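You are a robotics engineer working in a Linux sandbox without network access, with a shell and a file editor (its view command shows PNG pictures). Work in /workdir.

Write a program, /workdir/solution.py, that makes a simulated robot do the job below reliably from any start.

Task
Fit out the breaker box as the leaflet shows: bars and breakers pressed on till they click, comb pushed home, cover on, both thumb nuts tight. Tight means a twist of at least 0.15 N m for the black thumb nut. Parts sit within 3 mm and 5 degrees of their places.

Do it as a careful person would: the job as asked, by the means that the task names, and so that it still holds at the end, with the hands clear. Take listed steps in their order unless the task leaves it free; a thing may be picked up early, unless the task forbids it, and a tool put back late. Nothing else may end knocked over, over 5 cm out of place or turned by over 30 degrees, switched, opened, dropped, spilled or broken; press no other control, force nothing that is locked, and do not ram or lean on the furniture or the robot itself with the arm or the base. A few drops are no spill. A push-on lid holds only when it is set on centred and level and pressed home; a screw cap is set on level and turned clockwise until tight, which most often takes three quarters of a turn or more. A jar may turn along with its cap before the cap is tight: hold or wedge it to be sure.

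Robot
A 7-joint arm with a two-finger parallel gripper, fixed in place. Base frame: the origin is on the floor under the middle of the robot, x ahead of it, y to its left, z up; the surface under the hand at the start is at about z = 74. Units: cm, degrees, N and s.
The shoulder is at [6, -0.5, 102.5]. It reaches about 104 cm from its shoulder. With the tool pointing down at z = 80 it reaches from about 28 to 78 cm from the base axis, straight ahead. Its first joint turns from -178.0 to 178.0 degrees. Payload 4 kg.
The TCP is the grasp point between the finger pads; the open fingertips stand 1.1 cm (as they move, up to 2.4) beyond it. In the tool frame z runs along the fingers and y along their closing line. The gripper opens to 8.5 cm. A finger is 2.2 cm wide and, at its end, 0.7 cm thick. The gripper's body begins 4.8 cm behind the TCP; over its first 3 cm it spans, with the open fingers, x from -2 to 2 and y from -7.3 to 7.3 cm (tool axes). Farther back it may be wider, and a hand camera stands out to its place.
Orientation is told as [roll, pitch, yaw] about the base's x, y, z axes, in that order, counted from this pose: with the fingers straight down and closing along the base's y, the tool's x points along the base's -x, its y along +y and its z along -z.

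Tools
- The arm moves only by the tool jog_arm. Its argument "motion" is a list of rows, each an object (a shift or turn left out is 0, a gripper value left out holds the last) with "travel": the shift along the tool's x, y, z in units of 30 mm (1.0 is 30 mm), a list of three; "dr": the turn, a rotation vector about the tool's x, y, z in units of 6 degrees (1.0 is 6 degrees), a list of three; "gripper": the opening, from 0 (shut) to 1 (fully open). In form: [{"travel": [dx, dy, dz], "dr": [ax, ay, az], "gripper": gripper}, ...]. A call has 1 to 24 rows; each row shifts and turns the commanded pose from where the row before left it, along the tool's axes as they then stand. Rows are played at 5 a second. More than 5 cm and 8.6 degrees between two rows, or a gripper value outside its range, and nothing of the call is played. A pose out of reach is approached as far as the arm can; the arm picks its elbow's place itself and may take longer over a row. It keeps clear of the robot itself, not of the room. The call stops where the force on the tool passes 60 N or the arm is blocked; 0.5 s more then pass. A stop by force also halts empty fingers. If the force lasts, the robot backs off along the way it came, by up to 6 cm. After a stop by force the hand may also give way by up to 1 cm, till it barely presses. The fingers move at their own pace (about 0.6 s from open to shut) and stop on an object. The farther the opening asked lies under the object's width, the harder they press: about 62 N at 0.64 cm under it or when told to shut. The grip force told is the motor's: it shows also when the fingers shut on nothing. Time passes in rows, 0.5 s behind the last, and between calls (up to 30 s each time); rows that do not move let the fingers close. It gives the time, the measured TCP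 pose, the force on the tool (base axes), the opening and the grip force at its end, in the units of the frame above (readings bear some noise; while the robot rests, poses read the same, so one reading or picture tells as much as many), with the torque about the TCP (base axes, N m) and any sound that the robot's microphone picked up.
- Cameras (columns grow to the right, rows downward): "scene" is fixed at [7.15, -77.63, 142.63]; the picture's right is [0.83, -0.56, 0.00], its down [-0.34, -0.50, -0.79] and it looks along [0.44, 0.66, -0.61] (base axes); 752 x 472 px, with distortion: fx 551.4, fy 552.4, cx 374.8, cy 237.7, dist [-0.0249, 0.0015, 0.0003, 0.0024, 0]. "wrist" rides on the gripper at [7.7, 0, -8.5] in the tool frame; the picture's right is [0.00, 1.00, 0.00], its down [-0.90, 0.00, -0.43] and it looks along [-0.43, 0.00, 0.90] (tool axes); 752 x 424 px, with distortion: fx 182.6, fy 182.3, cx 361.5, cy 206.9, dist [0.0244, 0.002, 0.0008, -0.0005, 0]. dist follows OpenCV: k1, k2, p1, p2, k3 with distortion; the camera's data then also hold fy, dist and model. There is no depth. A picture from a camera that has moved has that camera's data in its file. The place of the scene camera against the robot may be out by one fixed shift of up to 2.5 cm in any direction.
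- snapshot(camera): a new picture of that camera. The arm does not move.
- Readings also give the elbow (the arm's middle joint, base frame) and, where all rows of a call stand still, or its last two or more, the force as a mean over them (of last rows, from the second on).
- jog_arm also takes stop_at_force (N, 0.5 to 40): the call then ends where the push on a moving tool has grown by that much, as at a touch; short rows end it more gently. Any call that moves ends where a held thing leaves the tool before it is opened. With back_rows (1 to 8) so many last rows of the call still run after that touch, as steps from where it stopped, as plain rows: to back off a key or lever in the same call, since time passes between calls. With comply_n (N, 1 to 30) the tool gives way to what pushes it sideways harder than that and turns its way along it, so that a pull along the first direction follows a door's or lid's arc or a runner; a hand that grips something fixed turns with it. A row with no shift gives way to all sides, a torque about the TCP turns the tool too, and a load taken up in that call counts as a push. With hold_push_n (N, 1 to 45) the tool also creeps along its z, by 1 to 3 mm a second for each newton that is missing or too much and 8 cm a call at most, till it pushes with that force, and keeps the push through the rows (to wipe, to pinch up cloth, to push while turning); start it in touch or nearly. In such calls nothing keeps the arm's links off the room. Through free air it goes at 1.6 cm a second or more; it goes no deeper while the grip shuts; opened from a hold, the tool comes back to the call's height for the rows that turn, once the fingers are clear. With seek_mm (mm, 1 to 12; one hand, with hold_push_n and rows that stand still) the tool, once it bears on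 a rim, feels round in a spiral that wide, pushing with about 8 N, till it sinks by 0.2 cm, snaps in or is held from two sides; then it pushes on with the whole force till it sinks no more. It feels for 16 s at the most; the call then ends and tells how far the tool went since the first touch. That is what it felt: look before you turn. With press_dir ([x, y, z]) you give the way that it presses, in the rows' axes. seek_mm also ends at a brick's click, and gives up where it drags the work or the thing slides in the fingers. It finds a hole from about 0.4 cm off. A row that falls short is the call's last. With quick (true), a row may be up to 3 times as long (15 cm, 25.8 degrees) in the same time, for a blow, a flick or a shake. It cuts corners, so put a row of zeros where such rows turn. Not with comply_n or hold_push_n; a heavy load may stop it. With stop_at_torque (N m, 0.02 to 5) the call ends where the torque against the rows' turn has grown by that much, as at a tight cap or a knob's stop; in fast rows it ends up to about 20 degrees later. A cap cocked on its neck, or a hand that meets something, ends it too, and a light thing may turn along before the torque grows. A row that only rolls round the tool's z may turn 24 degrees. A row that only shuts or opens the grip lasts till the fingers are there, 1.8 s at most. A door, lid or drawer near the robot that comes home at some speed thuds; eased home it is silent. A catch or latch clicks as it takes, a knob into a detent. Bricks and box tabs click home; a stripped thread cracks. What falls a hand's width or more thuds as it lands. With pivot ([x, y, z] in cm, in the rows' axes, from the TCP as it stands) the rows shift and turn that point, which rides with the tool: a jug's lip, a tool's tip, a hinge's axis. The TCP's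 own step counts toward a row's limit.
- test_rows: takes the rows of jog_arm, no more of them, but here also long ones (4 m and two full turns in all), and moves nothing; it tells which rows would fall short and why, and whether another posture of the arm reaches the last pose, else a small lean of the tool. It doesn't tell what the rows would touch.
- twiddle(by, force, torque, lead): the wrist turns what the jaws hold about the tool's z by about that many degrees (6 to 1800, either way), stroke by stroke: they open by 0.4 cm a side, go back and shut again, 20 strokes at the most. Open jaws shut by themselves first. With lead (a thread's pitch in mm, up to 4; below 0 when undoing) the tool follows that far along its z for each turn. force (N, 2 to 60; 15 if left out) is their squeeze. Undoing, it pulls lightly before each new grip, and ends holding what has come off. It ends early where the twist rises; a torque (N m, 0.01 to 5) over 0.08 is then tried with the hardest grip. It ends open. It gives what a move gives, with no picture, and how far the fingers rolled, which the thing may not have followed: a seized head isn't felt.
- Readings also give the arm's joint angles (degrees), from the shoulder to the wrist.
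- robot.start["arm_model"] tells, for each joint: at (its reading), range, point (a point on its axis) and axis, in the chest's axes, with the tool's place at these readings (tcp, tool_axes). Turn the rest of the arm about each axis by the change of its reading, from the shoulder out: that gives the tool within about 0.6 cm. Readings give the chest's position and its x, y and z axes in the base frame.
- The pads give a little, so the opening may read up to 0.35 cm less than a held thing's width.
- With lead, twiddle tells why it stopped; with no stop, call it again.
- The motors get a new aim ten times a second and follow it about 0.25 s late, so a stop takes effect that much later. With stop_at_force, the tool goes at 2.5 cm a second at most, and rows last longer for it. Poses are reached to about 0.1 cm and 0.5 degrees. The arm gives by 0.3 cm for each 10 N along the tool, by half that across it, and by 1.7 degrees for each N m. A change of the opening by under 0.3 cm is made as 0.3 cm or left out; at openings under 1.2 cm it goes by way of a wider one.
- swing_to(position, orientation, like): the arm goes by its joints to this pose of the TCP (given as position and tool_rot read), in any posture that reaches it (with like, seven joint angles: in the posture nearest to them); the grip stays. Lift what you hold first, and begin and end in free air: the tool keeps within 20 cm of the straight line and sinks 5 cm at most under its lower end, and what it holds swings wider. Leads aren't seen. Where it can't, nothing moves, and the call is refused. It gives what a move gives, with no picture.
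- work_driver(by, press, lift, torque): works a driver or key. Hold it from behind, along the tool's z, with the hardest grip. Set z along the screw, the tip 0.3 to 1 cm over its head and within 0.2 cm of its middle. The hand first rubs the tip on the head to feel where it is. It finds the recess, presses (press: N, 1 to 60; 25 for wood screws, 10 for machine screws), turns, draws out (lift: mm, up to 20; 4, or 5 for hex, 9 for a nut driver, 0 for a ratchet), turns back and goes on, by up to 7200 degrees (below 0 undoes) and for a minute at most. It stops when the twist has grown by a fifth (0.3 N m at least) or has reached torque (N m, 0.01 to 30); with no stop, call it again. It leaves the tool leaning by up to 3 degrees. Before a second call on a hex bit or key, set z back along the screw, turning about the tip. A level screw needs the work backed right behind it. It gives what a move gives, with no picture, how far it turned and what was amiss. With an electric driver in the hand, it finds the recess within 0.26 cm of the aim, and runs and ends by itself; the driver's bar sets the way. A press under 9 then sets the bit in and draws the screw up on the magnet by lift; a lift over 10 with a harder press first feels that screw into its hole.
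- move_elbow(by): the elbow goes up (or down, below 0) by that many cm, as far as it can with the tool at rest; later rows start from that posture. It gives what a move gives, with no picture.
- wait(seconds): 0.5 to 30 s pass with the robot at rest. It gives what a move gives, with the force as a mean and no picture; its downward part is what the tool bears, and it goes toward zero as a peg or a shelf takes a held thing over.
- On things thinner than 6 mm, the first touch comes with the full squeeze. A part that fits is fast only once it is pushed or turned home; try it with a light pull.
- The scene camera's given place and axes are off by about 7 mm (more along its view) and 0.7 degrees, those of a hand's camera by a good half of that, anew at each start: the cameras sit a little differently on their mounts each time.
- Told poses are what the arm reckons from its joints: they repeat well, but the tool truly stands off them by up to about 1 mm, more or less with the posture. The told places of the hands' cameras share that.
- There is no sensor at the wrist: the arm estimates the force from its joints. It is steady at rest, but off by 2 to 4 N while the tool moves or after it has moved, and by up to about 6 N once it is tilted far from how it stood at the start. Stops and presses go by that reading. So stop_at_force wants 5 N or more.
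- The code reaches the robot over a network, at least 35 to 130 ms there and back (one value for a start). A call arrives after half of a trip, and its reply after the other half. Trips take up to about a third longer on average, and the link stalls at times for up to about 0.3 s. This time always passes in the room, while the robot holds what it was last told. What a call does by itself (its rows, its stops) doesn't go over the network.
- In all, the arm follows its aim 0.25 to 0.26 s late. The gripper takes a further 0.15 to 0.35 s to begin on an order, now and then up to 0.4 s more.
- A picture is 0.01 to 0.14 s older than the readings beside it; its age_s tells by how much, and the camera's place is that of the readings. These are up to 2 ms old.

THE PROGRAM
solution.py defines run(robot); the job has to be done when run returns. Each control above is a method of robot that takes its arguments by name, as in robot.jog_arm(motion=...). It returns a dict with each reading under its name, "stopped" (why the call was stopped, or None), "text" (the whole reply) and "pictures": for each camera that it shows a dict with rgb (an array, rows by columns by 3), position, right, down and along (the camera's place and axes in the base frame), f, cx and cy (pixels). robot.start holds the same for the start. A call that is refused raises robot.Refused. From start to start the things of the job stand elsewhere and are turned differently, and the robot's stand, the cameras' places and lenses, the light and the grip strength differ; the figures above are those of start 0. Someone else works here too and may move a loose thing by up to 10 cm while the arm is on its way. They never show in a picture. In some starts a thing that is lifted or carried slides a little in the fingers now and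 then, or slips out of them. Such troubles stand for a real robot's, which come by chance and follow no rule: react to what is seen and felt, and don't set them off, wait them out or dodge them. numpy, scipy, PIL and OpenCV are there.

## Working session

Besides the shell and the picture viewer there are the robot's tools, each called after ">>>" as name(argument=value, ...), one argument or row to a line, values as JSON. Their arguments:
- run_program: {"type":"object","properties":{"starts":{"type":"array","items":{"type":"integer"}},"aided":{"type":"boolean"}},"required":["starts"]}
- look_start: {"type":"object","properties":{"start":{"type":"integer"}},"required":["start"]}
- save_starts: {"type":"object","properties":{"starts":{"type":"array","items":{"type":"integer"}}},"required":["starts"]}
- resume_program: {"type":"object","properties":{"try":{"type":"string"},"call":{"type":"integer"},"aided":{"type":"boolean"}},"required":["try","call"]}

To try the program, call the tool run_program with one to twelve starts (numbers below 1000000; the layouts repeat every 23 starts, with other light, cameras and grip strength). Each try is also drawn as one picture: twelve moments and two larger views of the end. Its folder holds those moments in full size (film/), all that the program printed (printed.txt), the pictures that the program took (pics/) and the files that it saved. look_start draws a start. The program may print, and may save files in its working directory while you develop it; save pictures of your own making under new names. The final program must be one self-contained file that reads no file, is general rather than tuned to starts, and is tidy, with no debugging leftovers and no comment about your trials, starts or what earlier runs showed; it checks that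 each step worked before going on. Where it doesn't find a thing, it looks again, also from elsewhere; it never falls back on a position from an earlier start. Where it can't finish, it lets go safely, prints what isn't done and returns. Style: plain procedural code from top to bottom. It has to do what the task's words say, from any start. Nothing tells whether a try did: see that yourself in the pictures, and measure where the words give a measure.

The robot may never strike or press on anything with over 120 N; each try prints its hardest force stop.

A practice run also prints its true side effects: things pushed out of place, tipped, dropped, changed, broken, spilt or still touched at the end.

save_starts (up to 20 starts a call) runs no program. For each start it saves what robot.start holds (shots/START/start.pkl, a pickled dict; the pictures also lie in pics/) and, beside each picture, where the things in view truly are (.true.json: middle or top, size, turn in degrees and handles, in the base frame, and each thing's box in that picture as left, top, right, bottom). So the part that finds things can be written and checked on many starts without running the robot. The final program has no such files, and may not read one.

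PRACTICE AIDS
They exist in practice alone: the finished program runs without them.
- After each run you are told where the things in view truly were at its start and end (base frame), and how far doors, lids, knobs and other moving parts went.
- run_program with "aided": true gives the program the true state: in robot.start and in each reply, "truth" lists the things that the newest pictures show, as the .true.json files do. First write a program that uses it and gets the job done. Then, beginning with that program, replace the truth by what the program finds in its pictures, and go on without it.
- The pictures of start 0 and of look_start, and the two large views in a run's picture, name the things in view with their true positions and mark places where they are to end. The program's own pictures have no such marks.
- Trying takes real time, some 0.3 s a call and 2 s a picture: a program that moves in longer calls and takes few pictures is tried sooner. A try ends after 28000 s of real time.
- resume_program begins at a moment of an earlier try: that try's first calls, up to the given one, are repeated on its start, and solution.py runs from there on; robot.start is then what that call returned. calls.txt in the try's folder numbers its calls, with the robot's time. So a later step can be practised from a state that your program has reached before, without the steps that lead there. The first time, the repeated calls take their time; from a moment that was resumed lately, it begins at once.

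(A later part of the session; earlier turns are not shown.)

View /workdir/v/a.png

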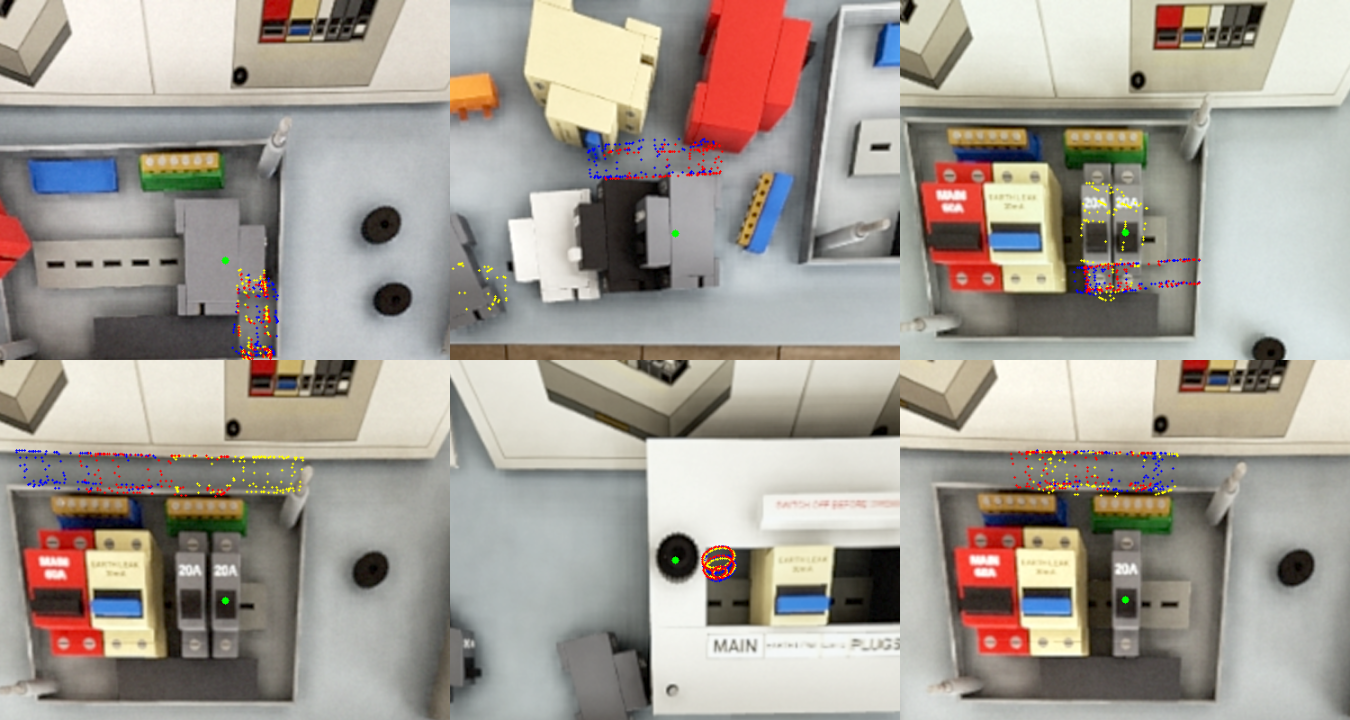

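```bash
cd /workdir; wc -l src/*.py; cat src/10_geom.py src/20_models.py
```

```text
   89 src/10_geom.py
  139 src/20_models.py
  181 src/30_vision.py
   73 src/32_fit.py
  193 src/34_find.py
  122 src/36_fallen.py
  177 src/40_arm.py
  116 src/50_look.py
  184 src/60_plan.py
  348 src/70_work.py
 1622 total
"""Fits out the breaker box as its leaflet shows.

Lengths are in cm, angles in degrees; a pose is a 4 x 4 matrix. Things are found by fitting
models made of blocks and cylinders to the pictures of the hand camera.
"""
import cv2
import numpy as np
from scipy.spatial.transform import Rotation

X, Y, Z = np.eye(3)
TABLE_Z = 74.0
TRAVEL_Z = TABLE_Z + 9.3                    # above everything that stands on the table
SAFE_DEPTH = 12                             # things are carried this far in from the table's edge
DOWN = np.diag([-1.0, 1.0, -1.0])           # the tool's axes at roll, pitch and yaw 0
CAMERA = np.array([7.7, 0.0, -8.5])         # the hand camera in the tool's frame
CELL = 0.3                                  # grid of the search for things
ON_TABLE = (3, 3, 0.003, 0.01, 0.01, 15)    # how far a fit may shift and turn a resting thing
FALLEN = (3, 3, 2, 20, 20, 20)              # the same for one that lies on other things
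FIRM_IN_HAND = (0.3, 0.1, 0.005, 0.2, 0.2, 0.3)     # the same, in the tool's axes, for a held thing
LOOSE_IN_HAND = (0.5, 0.1, 0.5, 1, 5, 1)            # and for one that has slid in the fingers

# The leaflet's steps: each part with its place in the frame of the box's base.
SEATS = {'blue bar': (-4.5, 6.2, 1.2), 'green bar': (3.5, 6.2, 1.2),
         'main switch': (-5.55, 0, 0.8), 'earth leakage unit': (-1.85, 0, 0.8), 'white breaker': (0.925, 0, 0.8),
         'first grey breaker': (2.775, 0, 0.8), 'second grey breaker': (4.625, 0, 0.8), 'black breaker': (6.475, 0, 0.8),
         'comb': (1.85, -4.64, 2.0), 'cover': (0, 0, 1.8), 'first nut': (-9.7, -6.4, 5.8), 'second nut': (9.7, 6.4, 5.8)}
EASIEST_FIRST = ('base', 'cover', 'comb', 'main switch', 'earth leakage unit', 'blue bar', 'green bar', 'first nut',
                 'second nut', 'white breaker', 'black breaker', 'first grey breaker', 'second grey breaker')

world = {}                                  # the robot, its last readings and all that is known of the things


class Setback(Exception):
    """A step went wrong and may be tried again."""


class Stuck(Exception):
    """The job can't go on."""


# ---------------------------------------------------------------- poses

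def turn(axis, degrees):
    return Rotation.from_rotvec(np.radians(degrees) * np.asarray(axis, float)).as_matrix()


def frame(position=(0, 0, 0), rotation=np.eye(3)):
    pose = np.eye(4)
    pose[:3, :3], pose[:3, 3] = rotation, position
    return pose


def inverse(pose):
    return frame(-pose[:3, :3].T @ pose[:3, 3], pose[:3, :3].T)


def apply(pose, points):
    return np.asarray(points, float) @ pose[:3, :3].T + pose[:3, 3]


def shifted(pose, by):
    return frame(pose[:3, 3] + by, pose[:3, :3])


def nudge(six):
    """The pose of a shift and a rotation vector in degrees."""
    return frame(six[:3], Rotation.from_rotvec(six[3:], degrees=True).as_matrix())


def twist(rotation):
    return Rotation.from_matrix(rotation).as_rotvec(degrees=True)


def apart(a, b):
    """Distance and angle between two poses."""
    return np.linalg.norm(a[:3, 3] - b[:3, 3]), np.linalg.norm(twist(a[:3, :3].T @ b[:3, :3]))


def heading(vector):
    return np.degrees(np.arctan2(vector[..., 1], vector[..., 0]))


def wrap(degrees):
    return (degrees + 180) % 360 - 180


def unit(vectors):
    return vectors / np.maximum(np.linalg.norm(vectors, axis=-1, keepdims=True), 1e-9)


# ---------------------------------------------------------------- models
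# A solid is a row x0, x1, y0, y1, z0, z1, paint, round. A part's x points right as seen from
# its front, its y to the back; its origin is the middle of its underside.

TABLE, BLACK, GREY, WHITE, RED, CREAM, BLUE, GREEN, ORANGE, BRASS, STEEL, SHELL, COPPER, LIGHT_PRINT, DARK_PRINT = range(15)
PAINTS = np.array([[1, 1, 1], [.11, .09, .08], [.38, .36, .35], [1.35, 1.27, 1.2], [1.2, .17, .12], [1.3, 1.14, .75],
                   [.23, .57, 1.13], [.33, .86, .3], [1.36, .7, .2], [.75, .5, .17], [1, .92, .82], [.82, .79, .74],
                   [.7, .25, .1], [.95, .9, .88], [.9, .85, .8]])


def block(x0, x1, y0, y1, z0, z1, paint=BLACK):
    return [min(x0, x1), max(x0, x1), min(y0, y1), max(y0, y1), z0, z1, paint, 0]


def post(x, y, radius, z0, z1, paint=BLACK):
    return [x - radius, x + radius, y - radius, y + radius, z0, z1, paint, 1]


def base_solids():
    solids = [block(-10.9, 10.9, -7.9, 7.9, 0, 0.8, SHELL), block(-8.2, 8.2, -1.75, 1.75, 0.8, 1.4, STEEL),
              block(-4, 7.6, -7.7, -4.12, 0.8, 2, GREY)]
    solids += [block(x - 0.7, x + 0.7, -0.24, 0.24, 1.4, 1.401) for x in np.arange(-3, 4) * 2.2]
    for s in (-1, 1):
        solids += [block(-11, 11, s * 7.7, s * 8, 0, 1.8, SHELL), block(s * 10.7, s * 11, -8, 8, 0, 1.8, SHELL),
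                   post(s * 9.7, s * 6.4, 0.6, 0.8, 5.5, SHELL), post(s * 9.7, s * 6.4, 0.3, 5.5, 7.6, STEEL)]
    for x, paint in ((-4.5, BLUE), (3.5, GREEN)):
        solids += [block(x - 3.1, x + 3.1, 5.2, 7.2, 0.8, 1.2, paint)]
        solids += [block(x + s * 2.85, x + s * 3.1, 5.2, 7.2, 0.8, 1.5, paint) for s in (-1, 1)]
    return solids


def breaker_solids(half, paint, lever):
    solids = [block(-half, half, -4, -1.8, 0, 0.6, paint), block(-half, half, 1.8, 4, 0, 0.6, paint),
              block(-half, half, -3.1, 4, 0.6, 4.5, paint), block(-half, half, -4, 0, 0.6, 1.5, paint),
              block(-half, half, -4, 0, 2.05, 4.5, paint), block(-half, half, -2.25, 2.25, 4.5, 6.4, paint),
              block(0.17 - half, half - 0.17, -1.7, 0.1, 6.4, 6.401),
              block(0.3 - half, half - 0.3, -1.5, -0.7, 6.4, 7.1, lever)]
    solids += [post(x, y, 0.36, 4.5, 4.501, SHELL) for x in {0.87 - half, half - 0.87} for y in (-3.2, 3.2)]
    if paint in (GREY, BLACK):
        solids.append(block(-0.7, 0.7, 0.8, 1.5, 6.4, 6.401, LIGHT_PRINT))
    return solids


def bar_solids(paint):
    solids = [block(-2.78, 2.78, -0.7, 0.7, 0, 1.38, paint), block(-2.58, 2.58, -0.44, 0.44, 1.38, 2.18, BRASS)]
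    for x in np.arange(-2.5, 3) * 0.805:
        solids += [post(x, 0, 0.24, 2.18, 2.32, STEEL), block(x - 0.17, x + 0.17, -0.441, 0.441, 1.59, 1.93)]
    return solids


def comb_solids():
    teeth = [block(x - 0.3, x + 0.3, 0.64, 1.44, 0.52, 0.55, COPPER) for x in np.arange(-2.5, 3) * 1.85]
    return [block(-5.5, 5.5, -0.64, 0.64, 0, 1.6, ORANGE)] + teeth


def nut_solids():
    return [post(0, 0, 1.28, 0.48, 1.4), post(0, 0, 0.6, 0, 0.48)]


def cover_solids():
    solids = [block(-4.45, 4.45, 3.15, 4.55, 4, 5.5, WHITE), block(-6.8, -5.2, -4.1, -3.3, 4, 4.001, DARK_PRINT)]
    for s in (-1, 1):
        solids += [block(-11, 11, s * 2.35, s * 8, 3.97, 4, WHITE), block(s * 7.4, s * 11, -8, 8, 3.97, 4, WHITE),
                   block(-11, 11, s * 7.7, s * 8, 0, 4, WHITE), block(s * 10.7, s * 11, -8, 8, 0, 4, WHITE),
                   post(s * 9.7, s * 6.4, 0.37, 4, 4.001)]
    return solids


MODELS = {name: np.array(solids, float) for name, solids in {
    'base': base_solids(), 'cover': cover_solids(), 'comb': comb_solids(),
    'blue bar': bar_solids(BLUE), 'green bar': bar_solids(GREEN),
    'main switch': breaker_solids(1.76, RED, BLACK), 'earth leakage unit': breaker_solids(1.76, CREAM, BLUE),
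    'white breaker': breaker_solids(0.87, WHITE, BLACK), 'black breaker': breaker_solids(0.87, BLACK, WHITE),
    'first grey breaker': breaker_solids(0.87, GREY, BLACK), 'second grey breaker': breaker_solids(0.87, GREY, BLACK),
    'first nut': nut_solids(), 'second nut': nut_solids()}.items()}
SOLIDS = dict(MODELS)                       # here the base grows by each part that is fitted to it

# The ways a thing can rest on the table, upright first.
RESTS = {name: [np.eye(3)] + [turn(axis, angle) for axis, angle in (
    () if name in ('base', 'cover') or 'nut' in name else
    ((X, 90), (X, 180)) if 'bar' in name or name == 'comb' else ((Y, 90), (Y, -90)))] for name in SOLIDS}
# The ways it may lie where it fell.
TUMBLES = {name: [turn(axis, angle) for axis, angle in (
    [(X, 0)] if name in ('base', 'cover') else [(X, 0), (X, 90), (X, 180)] if 'nut' in name else
    [(X, angle) for angle in range(0, 360 if name == 'comb' else 181, 45)] if 'bar' in name or name == 'comb' else
    [(Y, angle) for angle in range(-90, 91, 30)] + [(X, 90), (X, -90)])] for name in SOLIDS}


def corners(solids):
    return solids[:, [(i, j, k) for i in (0, 1) for j in (2, 3) for k in (4, 5)]]


def surface(solids, spacing):
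    """Points all over the faces of solids."""
    clouds = []
    for solid in solids:
        low, high = solid[0:6:2], solid[1:6:2]
        ticks = [np.linspace(-1, 1, int(np.ceil(size / spacing)) + 1) for size in high - low]
        cube = np.stack(np.meshgrid(*ticks), -1).reshape(-1, 3)
        cube = cube[np.abs(cube).max(1) == 1]
        if solid[7]:
            cube[:, :2] = unit(cube[:, :2]) * np.abs(cube[:, :2]).max(1, keepdims=True)
        clouds.append((low + high) / 2 + cube * (high - low) / 2)
    return np.vstack(clouds)


def resting(name, rotation, x=0.0, y=0.0):
    """The pose of a thing on the table with its middle over x, y."""
    points = corners(SOLIDS[name]).reshape(-1, 3)
    middle = rotation @ (points.min(0) + points.max(0)) / 2
    return frame([x - middle[0], y - middle[1], TABLE_Z - (points @ rotation[2]).min()], rotation)


def middle_of(name, pose):
    points = corners(SOLIDS[name]).reshape(-1, 3)
    return apply(pose, (points.min(0) + points.max(0)) / 2)


def fingertip(width):
    """How far the fingertips stand beyond the TCP at an opening."""
    return np.sqrt(5.75 ** 2 - (width / 2 - 0.57) ** 2) - 3.36


def hand_solids(width):
    """The hand in the tool's frame: ten solids for the fingers, then its body and the camera."""
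    half, tip = width / 2, fingertip(width)
    solids = []
    for s in (-1, 1):
        solids += [block(-1.1, 1.1, s * half, s * (half + 0.7), tip - 0.65, tip),
                   block(-1.1, 1.1, s * half, s * (half + 1.1), tip - 3.9, tip - 0.65),
                   block(-1.4, 1.4, s * half, s * (half + 2.1), tip - 4.5, tip - 3.9),
                   block(-1.4, 1.4, s * (half + 0.2), s * (half + 3.05), tip - 5.6, tip - 4.5),
                   block(-2, 2, s * (half + 0.2), s * (half + 3.05), -6.5, tip - 5.4)]
    reach = max(half + 3.05, 6.2)
    return np.array(solids + [block(-2, 2, -reach, reach, -9.3, -6), post(0, 0, 4.3, -34, -7.6),
                              block(3.8, 10.2, -1.5, 1.5, -13, -7.9), block(0, 7.8, -4.8, 4.8, -18.5, -14),
                              block(-6.3, -3.8, -2, 2, -13.5, -8.5)])
```

```bash
cd /workdir; cat src/30_vision.py src/32_fit.py
```

```text
# ---------------------------------------------------------------- pictures and model fitting

def project(view, points):
    """Pixels of points in the base frame."""
    local = apply(inverse(view['told'] @ world['mount']), points)
    depth = np.maximum(local[..., 2], 0.5)
    x, y = np.clip(local[..., 0] / depth, -4, 4), np.clip(local[..., 1] / depth, -4, 4)
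    fx, fy, cx, cy, k1, k2, p1, p2 = view['lens']
    r2 = x * x + y * y
    gain = 1 + k1 * r2 + k2 * r2 * r2
    return np.stack([(x * gain + 2 * p1 * x * y + p2 * (r2 + 2 * x * x)) * fx + cx,
                     (y * gain + p1 * (r2 + 2 * y * y) + 2 * p2 * x * y) * fy + cy], -1)


def eye(view):
    return (view['told'] @ world['mount'])[:3, 3]


def sample(image, pixels):
    """Values of an image at pixels of any shape; zero outside."""
    flat = pixels.reshape(-1, 2).astype(np.float32)
    grid = np.pad(flat, ((0, 1024 - len(flat) % 1024), (0, 0))).reshape(-1, 1024, 2)
    values = cv2.remap(image, grid, None, cv2.INTER_LINEAR)
    return values.reshape((-1,) + image.shape[2:])[:len(flat)].reshape(pixels.shape[:-1] + image.shape[2:])


def make_view(picture):
    """A picture of the hand camera with the gripper masked out."""
    axes = Rotation.from_matrix(np.column_stack([picture['right'], picture['down'], picture['along']])).as_matrix()
    view = {'told': frame(picture['position'], axes), 'rgb': picture['rgb'],
            'lens': (picture['f'], picture['fy'], picture['cx'], picture['cy'], *picture['dist'][:4])}
    view['free'] = np.zeros(view['rgb'].shape[:2], np.float32)
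    view['free'][4:int(picture['cy'] + 0.54 * picture['fy']), 4:-4] = 1
    mask_out(view, hand_solids(world['width'])[:10], world['tcp'])
    balance(view)
    return view


def mask_out(view, solids, pose):
    hidden = np.zeros(view['free'].shape, np.uint8)
    for box in apply(pose, corners(solids)):
        cv2.fillConvexPoly(hidden, cv2.convexHull(np.round(project(view, box)).astype(np.int32)), 1)
    view['free'] *= 1 - cv2.dilate(hidden, np.ones((7, 7)))


def balance(view):
    """Sets a view's colours relative to the table's, which takes out the exposure and the colour cast."""
    rgb = view['rgb'].astype(np.float32)
    pixels = project(view, table_grid((world['front'], -60), (world['foot'], 60))[::3, ::3])
    colours = sample(rgb, pixels[sample(view['free'], pixels) > 0.99])
    colours = colours[(colours.mean(1) > 45) & (colours.max(1) < 240)]
    if len(colours) > 40:
        blueness = colours[:, 2] / (colours[:, 0] + 5)
        world['table colour'] = np.median(colours[blueness >= np.percentile(blueness, 75)], 0)
    view['image'] = rgb / world['table colour']


def cast(origin, rays, bodies):
    """What the rays meet first: distance in ray lengths, body, paint and the face's normal."""
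    depth = np.full(len(rays), np.inf)
    owner = np.full(len(rays), -1)
    paint = np.full(len(rays), TABLE)
    normal = np.tile(Z, (len(rays), 1))
    length = np.linalg.norm(rays, axis=1)
    for index, (solids, pose) in enumerate(bodies):
        low, high = solids[:, 0:6:2], solids[:, 1:6:2]
        middle = apply(pose, (low.min(0) + high.max(0)) / 2) - origin
        radius = np.linalg.norm(high.max(0) - low.min(0)) / 2
        near = np.flatnonzero(middle @ middle - (rays @ middle / length) ** 2 < radius ** 2)
        if not len(near):
            continue
        start = apply(inverse(pose), origin)
        way = (rays[near] @ pose[:3, :3] + 1e-9)[:, None]
        a, b = (low - start) / way, (high - start) / way
        enter, leave = np.minimum(a, b), np.maximum(a, b)
        for k in np.flatnonzero(solids[:, 7]):
            off, flat = start[:2] - (low[k, :2] + high[k, :2]) / 2, way[:, 0, :2]
            square, dot = (flat ** 2).sum(1), flat @ off
            root = dot ** 2 - square * (off @ off - ((high[k, 0] - low[k, 0]) / 2) ** 2)
            half = np.where(root > 0, np.sqrt(np.abs(root)), -1e6)
            enter[:, k, :2], leave[:, k, :2] = ((-dot - half) / square)[:, None], ((-dot + half) / square)[:, None]
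        hit = enter.max(2)
        hit = np.where((hit < leave.min(2)) & (hit > 0), hit, np.inf)
        first = hit.argmin(1)
        won = np.flatnonzero(hit[np.arange(len(near)), first] < depth[near])
        rows, first = near[won], first[won]
        depth[rows], owner[rows], paint[rows] = hit[won, first], index, solids[first, 6]
        normal[rows] = pose[:3, :3].T[enter[won, first].argmax(1)]
    normal *= -np.sign((normal * rays).sum(1, keepdims=True))
    return depth, owner, paint, normal


def outline(solids, viewpoint, spacing):
    """Points along the edges of the solids, and the edges' directions."""
    points, ways = [], []
    for solid in solids[solids[:, 6] < LIGHT_PRINT]:
        low, high = solid[0:6:2], solid[1:6:2]
        levels = (low[2], high[2]) if high[2] - low[2] > 0.05 else (high[2],)
        lines = []
        if solid[7]:
            middle, radius = (low + high) / 2 * [1, 1, 0], (high[0] - low[0]) / 2
            angles = np.linspace(0, 2 * np.pi, max(8, int(2 * np.pi * radius / spacing)), endpoint=False)
            ring = np.stack([np.cos(angles), np.sin(angles), 0 * angles], 1)
            for z in levels:
                points.append(middle + radius * ring + z * Z)
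                ways.append(np.cross(Z, ring))
            toward = (viewpoint - middle) * [1, 1, 0]
            if np.linalg.norm(toward) > 1.5 * radius:
                spread = np.degrees(np.arccos(radius / np.linalg.norm(toward)))
                lines = [(middle + turn(Z, s) @ unit(toward) * radius + low[2] * Z, 2) for s in (spread, -spread)]
        else:
            lines += [((low[0], y, z), 0) for y in (low[1], high[1]) for z in levels]
            lines += [((x, low[1], z), 1) for x in (low[0], high[0]) for z in levels]
            lines += [((x, y, low[2]), 2) for x in (low[0], high[0]) for y in (low[1], high[1])]
        for start, axis in lines:
            size = high[axis] - low[axis]
            if size > 0.3:
                count = max(1, int(size / spacing))
                points.append(start + np.outer((np.arange(count) + 0.5) * size / count, np.eye(3)[axis]))
                ways.append(np.tile(np.eye(3)[axis], (count, 1)))
    return np.vstack(points), np.vstack(ways)


def expected_edges(view, solids, pose, others):
    """The edges of a body that a picture should show, each with the contrast it should have."""
    origin = eye(view)
    spacing = max(0.2, np.linalg.norm(origin - pose[:3, 3]) / 55)
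    local, ways = outline(solids, apply(inverse(pose), origin), spacing)
    points, ways = apply(pose, local), ways @ pose[:3, :3].T
    pixels = project(view, points)
    along = project(view, points + 0.01 * ways) - pixels
    keep = (sample(view['free'], pixels) > 0.99) & (np.linalg.norm(along, axis=1) * spacing > 0.008)
    points, ways, pixels, along = points[keep], ways[keep], pixels[keep], along[keep]
    across = unit(along)[:, ::-1] * [1, -1]
    side = unit(np.cross(ways, points - origin))
    rate = ((project(view, points + 0.01 * side) - pixels) * across).sum(1) * 100
    offsets = np.array([-1.8, -0.05, 0.05, 1.8])[:, None, None] * (side / rate[:, None])
    rays = points - origin + offsets
    depth, owner, paint, normal = cast(origin, rays.reshape(-1, 3), [(solids, pose)] + others)
    depth, owner, paint, normal = depth.reshape(4, -1), owner.reshape(4, -1), paint.reshape(4, -1), normal.reshape(4, -1, 3)
    depth = np.where(owner < 0, np.abs((TABLE_Z - origin[2]) / rays[..., 2]), depth)
    shade = PAINTS[paint] * (0.75 + 0.25 * normal[..., 2:])
    alike = [(paint[i] == paint[i + 1]) & ((normal[i] * normal[i + 1]).sum(1) > 0.9) for i in range(3)]
    seen = (np.abs(np.minimum(depth[1], depth[2]) - 1) < 0.004) & ((owner[1] == 0) | (owner[2] == 0))
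    step = np.maximum(depth[1], depth[2]) > 1.03
    keep = seen & (~alike[1] | step) & alike[0] & alike[2]
    # Shadows blur the edges in hollow corners and those against the table.
    hollow = (1 / depth[0] + 1 / depth[3] > 2.002) & ~step
    clearness = np.where(hollow, 0.3, np.where((paint[1] == TABLE) | (paint[2] == TABLE), 0.6, 1))
    return {'points': points[keep], 'pixels': pixels[keep], 'across': across[keep], 'clearness': clearness[keep],
            'contrast': (shade[2] - shade[1])[keep], 'same': (paint[1] == paint[2])[keep]}


def find_edges(view, edges, reach):
    """How far across each expected edge the picture has one, and how strong that is."""
    offsets = np.arange(-reach - 1.5, reach + 1.6, 0.5)
    across, rows = edges['across'], np.arange(len(edges['across']))
    line = edges['pixels'][:, None] + offsets[None, :, None] * across[:, None]
    along = (across[:, ::-1] * [1, -1])[:, None]
    profile = sum(sample(view['image'], line + k * along) for k in (-1, 0, 1)) / 3
    level = profile.mean((1, 2), keepdims=True) + 0.02
    profile = (profile / level) ** 1.5 * level / 1.5 / (0.35 + 0.8 * level)
    slope = (profile[:, 4:] - profile[:, :-4]) * 0.5 + (profile[:, 3:-1] - profile[:, 1:-3])
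    offsets = offsets[3:-3]
    signed = (slope * unit(edges['contrast'])[:, None]).sum(2)
    sure = (np.linalg.norm(edges['contrast'], axis=1) > 0.6) & ~edges['same']
    response = np.where(sure[:, None], signed, np.linalg.norm(slope, axis=2))
    left, middle, right = response[:, :-2], response[:, 1:-1], response[:, 2:]
    peaks = np.sqrt(np.where((middle >= left) & (middle > right), np.maximum(middle, 0), 0))
    centre = np.zeros(len(rows))
    if reach > 3:
        # All edges first vote for one common shift of the picture.
        shifts = np.mgrid[-reach:reach + 0.1, -reach:reach + 0.1].reshape(2, -1)
        shifts = across @ shifts[:, np.linalg.norm(shifts, axis=0) <= reach - 1]
        votes = peaks @ np.exp(-0.5 * ((offsets[:, None] - offsets) / 1.2) ** 2)
        centre = shifts[:, votes[rows[:, None], np.round((shifts - offsets[0]) * 2).astype(int)].sum(0).argmax()]
    best = (peaks * np.exp(-0.5 * ((offsets - centre[:, None]) / min(reach, 3)) ** 2)).argmax(1)
    left, middle, right = left[rows, best], middle[rows, best], right[rows, best]
    fine = np.clip(0.25 * (right - left) / np.maximum(2 * middle - left - right, 1e-6), -0.25, 0.25)
    return offsets[best] + fine, peaks[rows, best] ** 2

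def bodies_but(*names):
    return [(SOLIDS[name], pose) for name, pose in world['poses'].items() if name not in names]


def edge_equations(view, name, pose, reach):
    """Misfits of a thing's edges in a picture, their weights, and how they change with its pose and the camera's."""
    edges = expected_edges(view, SOLIDS[name], pose, bodies_but(name))
    if not len(edges['points']):
        return np.zeros(0), np.zeros(0), np.zeros(0), np.zeros((0, 12))
    misfit, strength = find_edges(view, edges, reach)
    points = edges['points']
    gradient = ((project(view, points[:, None] + 0.01 * np.eye(3)) - edges['pixels'][:, None])
                * edges['across'][:, None]).sum(2) * 100
    rates = []
    for sign, axes in ((1, pose), (-1, view['told'] @ world['mount'])):
        along = sign * gradient @ axes[:3, :3]
        rates += [along, np.radians(np.cross(apply(inverse(axes), points), along))]
    plainness = np.clip(np.linalg.norm(edges['contrast'], axis=1), 0.4, 1) * edges['clearness']
    return misfit, np.clip(strength / 0.5, 0, 1) * (strength > 0.08), plainness, np.hstack(rates)


def fit(poses, views, reaches, slack=ON_TABLE, axes=np.eye(3), calibrate=False):
    """Refines poses by the edges in the views. slack: how far shifts and turns about the given axes may go."""
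    poses, size = dict(poses), 6 * len(poses) + 6
    prior, gone = np.zeros((size, size)), np.zeros(size)
    for k, pose in enumerate(poses.values()):
        own = np.kron(np.eye(2), axes.T @ pose[:3, :3]) / np.array(slack)[:, None]
        prior[6 * k:6 * k + 6, 6 * k:6 * k + 6] = own.T @ own
    prior[-6:, -6:] = np.diag(np.array([0.25] * 3 + [0.4] * 3) ** -2.0) * (1 if calibrate else 1e12)
    for reach in reaches:
        misfits, weights, rates = [], [], []
        for k, (name, pose) in enumerate(poses.items()):
            for view in views:
                misfit, weight, plainness, rate = edge_equations(view, name, pose, reach)
                wide = np.zeros((len(rate), size))
                wide[:, 6 * k:6 * k + 6], wide[:, -6:] = rate[:, :6], rate[:, 6:]
                misfits.append(misfit), weights.append(weight * np.sqrt(plainness)), rates.append(wide)
        misfit, weight, rate = np.concatenate(misfits), np.concatenate(weights), np.vstack(rates)
        step = np.zeros(size)
        for softness in (1, 0.6, 0.4, 0.3, 0.3):
            trust = weight / (1 + ((misfit - rate @ step) / (softness * reach)) ** 2)
            step = np.linalg.solve((rate.T * trust) @ rate + prior, (rate.T * trust) @ misfit - prior @ gone)
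        gone += step
        poses = {name: pose @ nudge(step[6 * k:6 * k + 6]) for k, (name, pose) in enumerate(poses.items())}
        world['mount'] = world['mount'] @ nudge(step[-6:])
    return poses


def support(name, pose, views):
    """The share of a thing's expected edges that the views show, and the number of those edges."""
    misfit, weight, plainness = (np.concatenate(part) for part in zip(
        *[edge_equations(view, name, pose, 2)[:3] for view in views]))
    return (plainness * np.minimum(2 * weight, 1) * np.exp(-0.5 * misfit ** 2)).sum() / (plainness.sum() + 2), len(misfit)


def refine(name, pose, views, enough):
    """A thing's pose, support and count of edges: where it is thought to be, unless it fits clearly better nearby."""
    held = name == world['held']
    axes = world['tcp'][:3, :3] if held else np.eye(3)
    first = fit({name: pose}, views, (4, 3, 2, 2), FIRM_IN_HAND if held else ON_TABLE, axes)[name]
    options = [(first, *support(name, first, views))]
    shifts = 0.45 * (np.mgrid[-1:2, 0:1, 0:4] if held else np.mgrid[-1:2, -1:2, 0:1]).reshape(3, -1).T
    for degrees in (0, 8, -8):
        if max(option[1] for option in options) > enough:
            break
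        for shift in shifts:
            start = frame(pose[:3, 3] + axes @ shift, turn(axes[:, 1 if held else 2], degrees) @ pose[:3, :3])
            other = fit({name: start}, views, (4, 3, 2, 2), LOOSE_IN_HAND if held else ON_TABLE, axes)[name]
            quality, edges = support(name, other, views)
            if quality > max(options[0][1] + 0.08, 0.4) and edges > 0.7 * options[0][2]:
                options.append((other, quality, edges))
    return max(options, key=lambda option: option[1])
```

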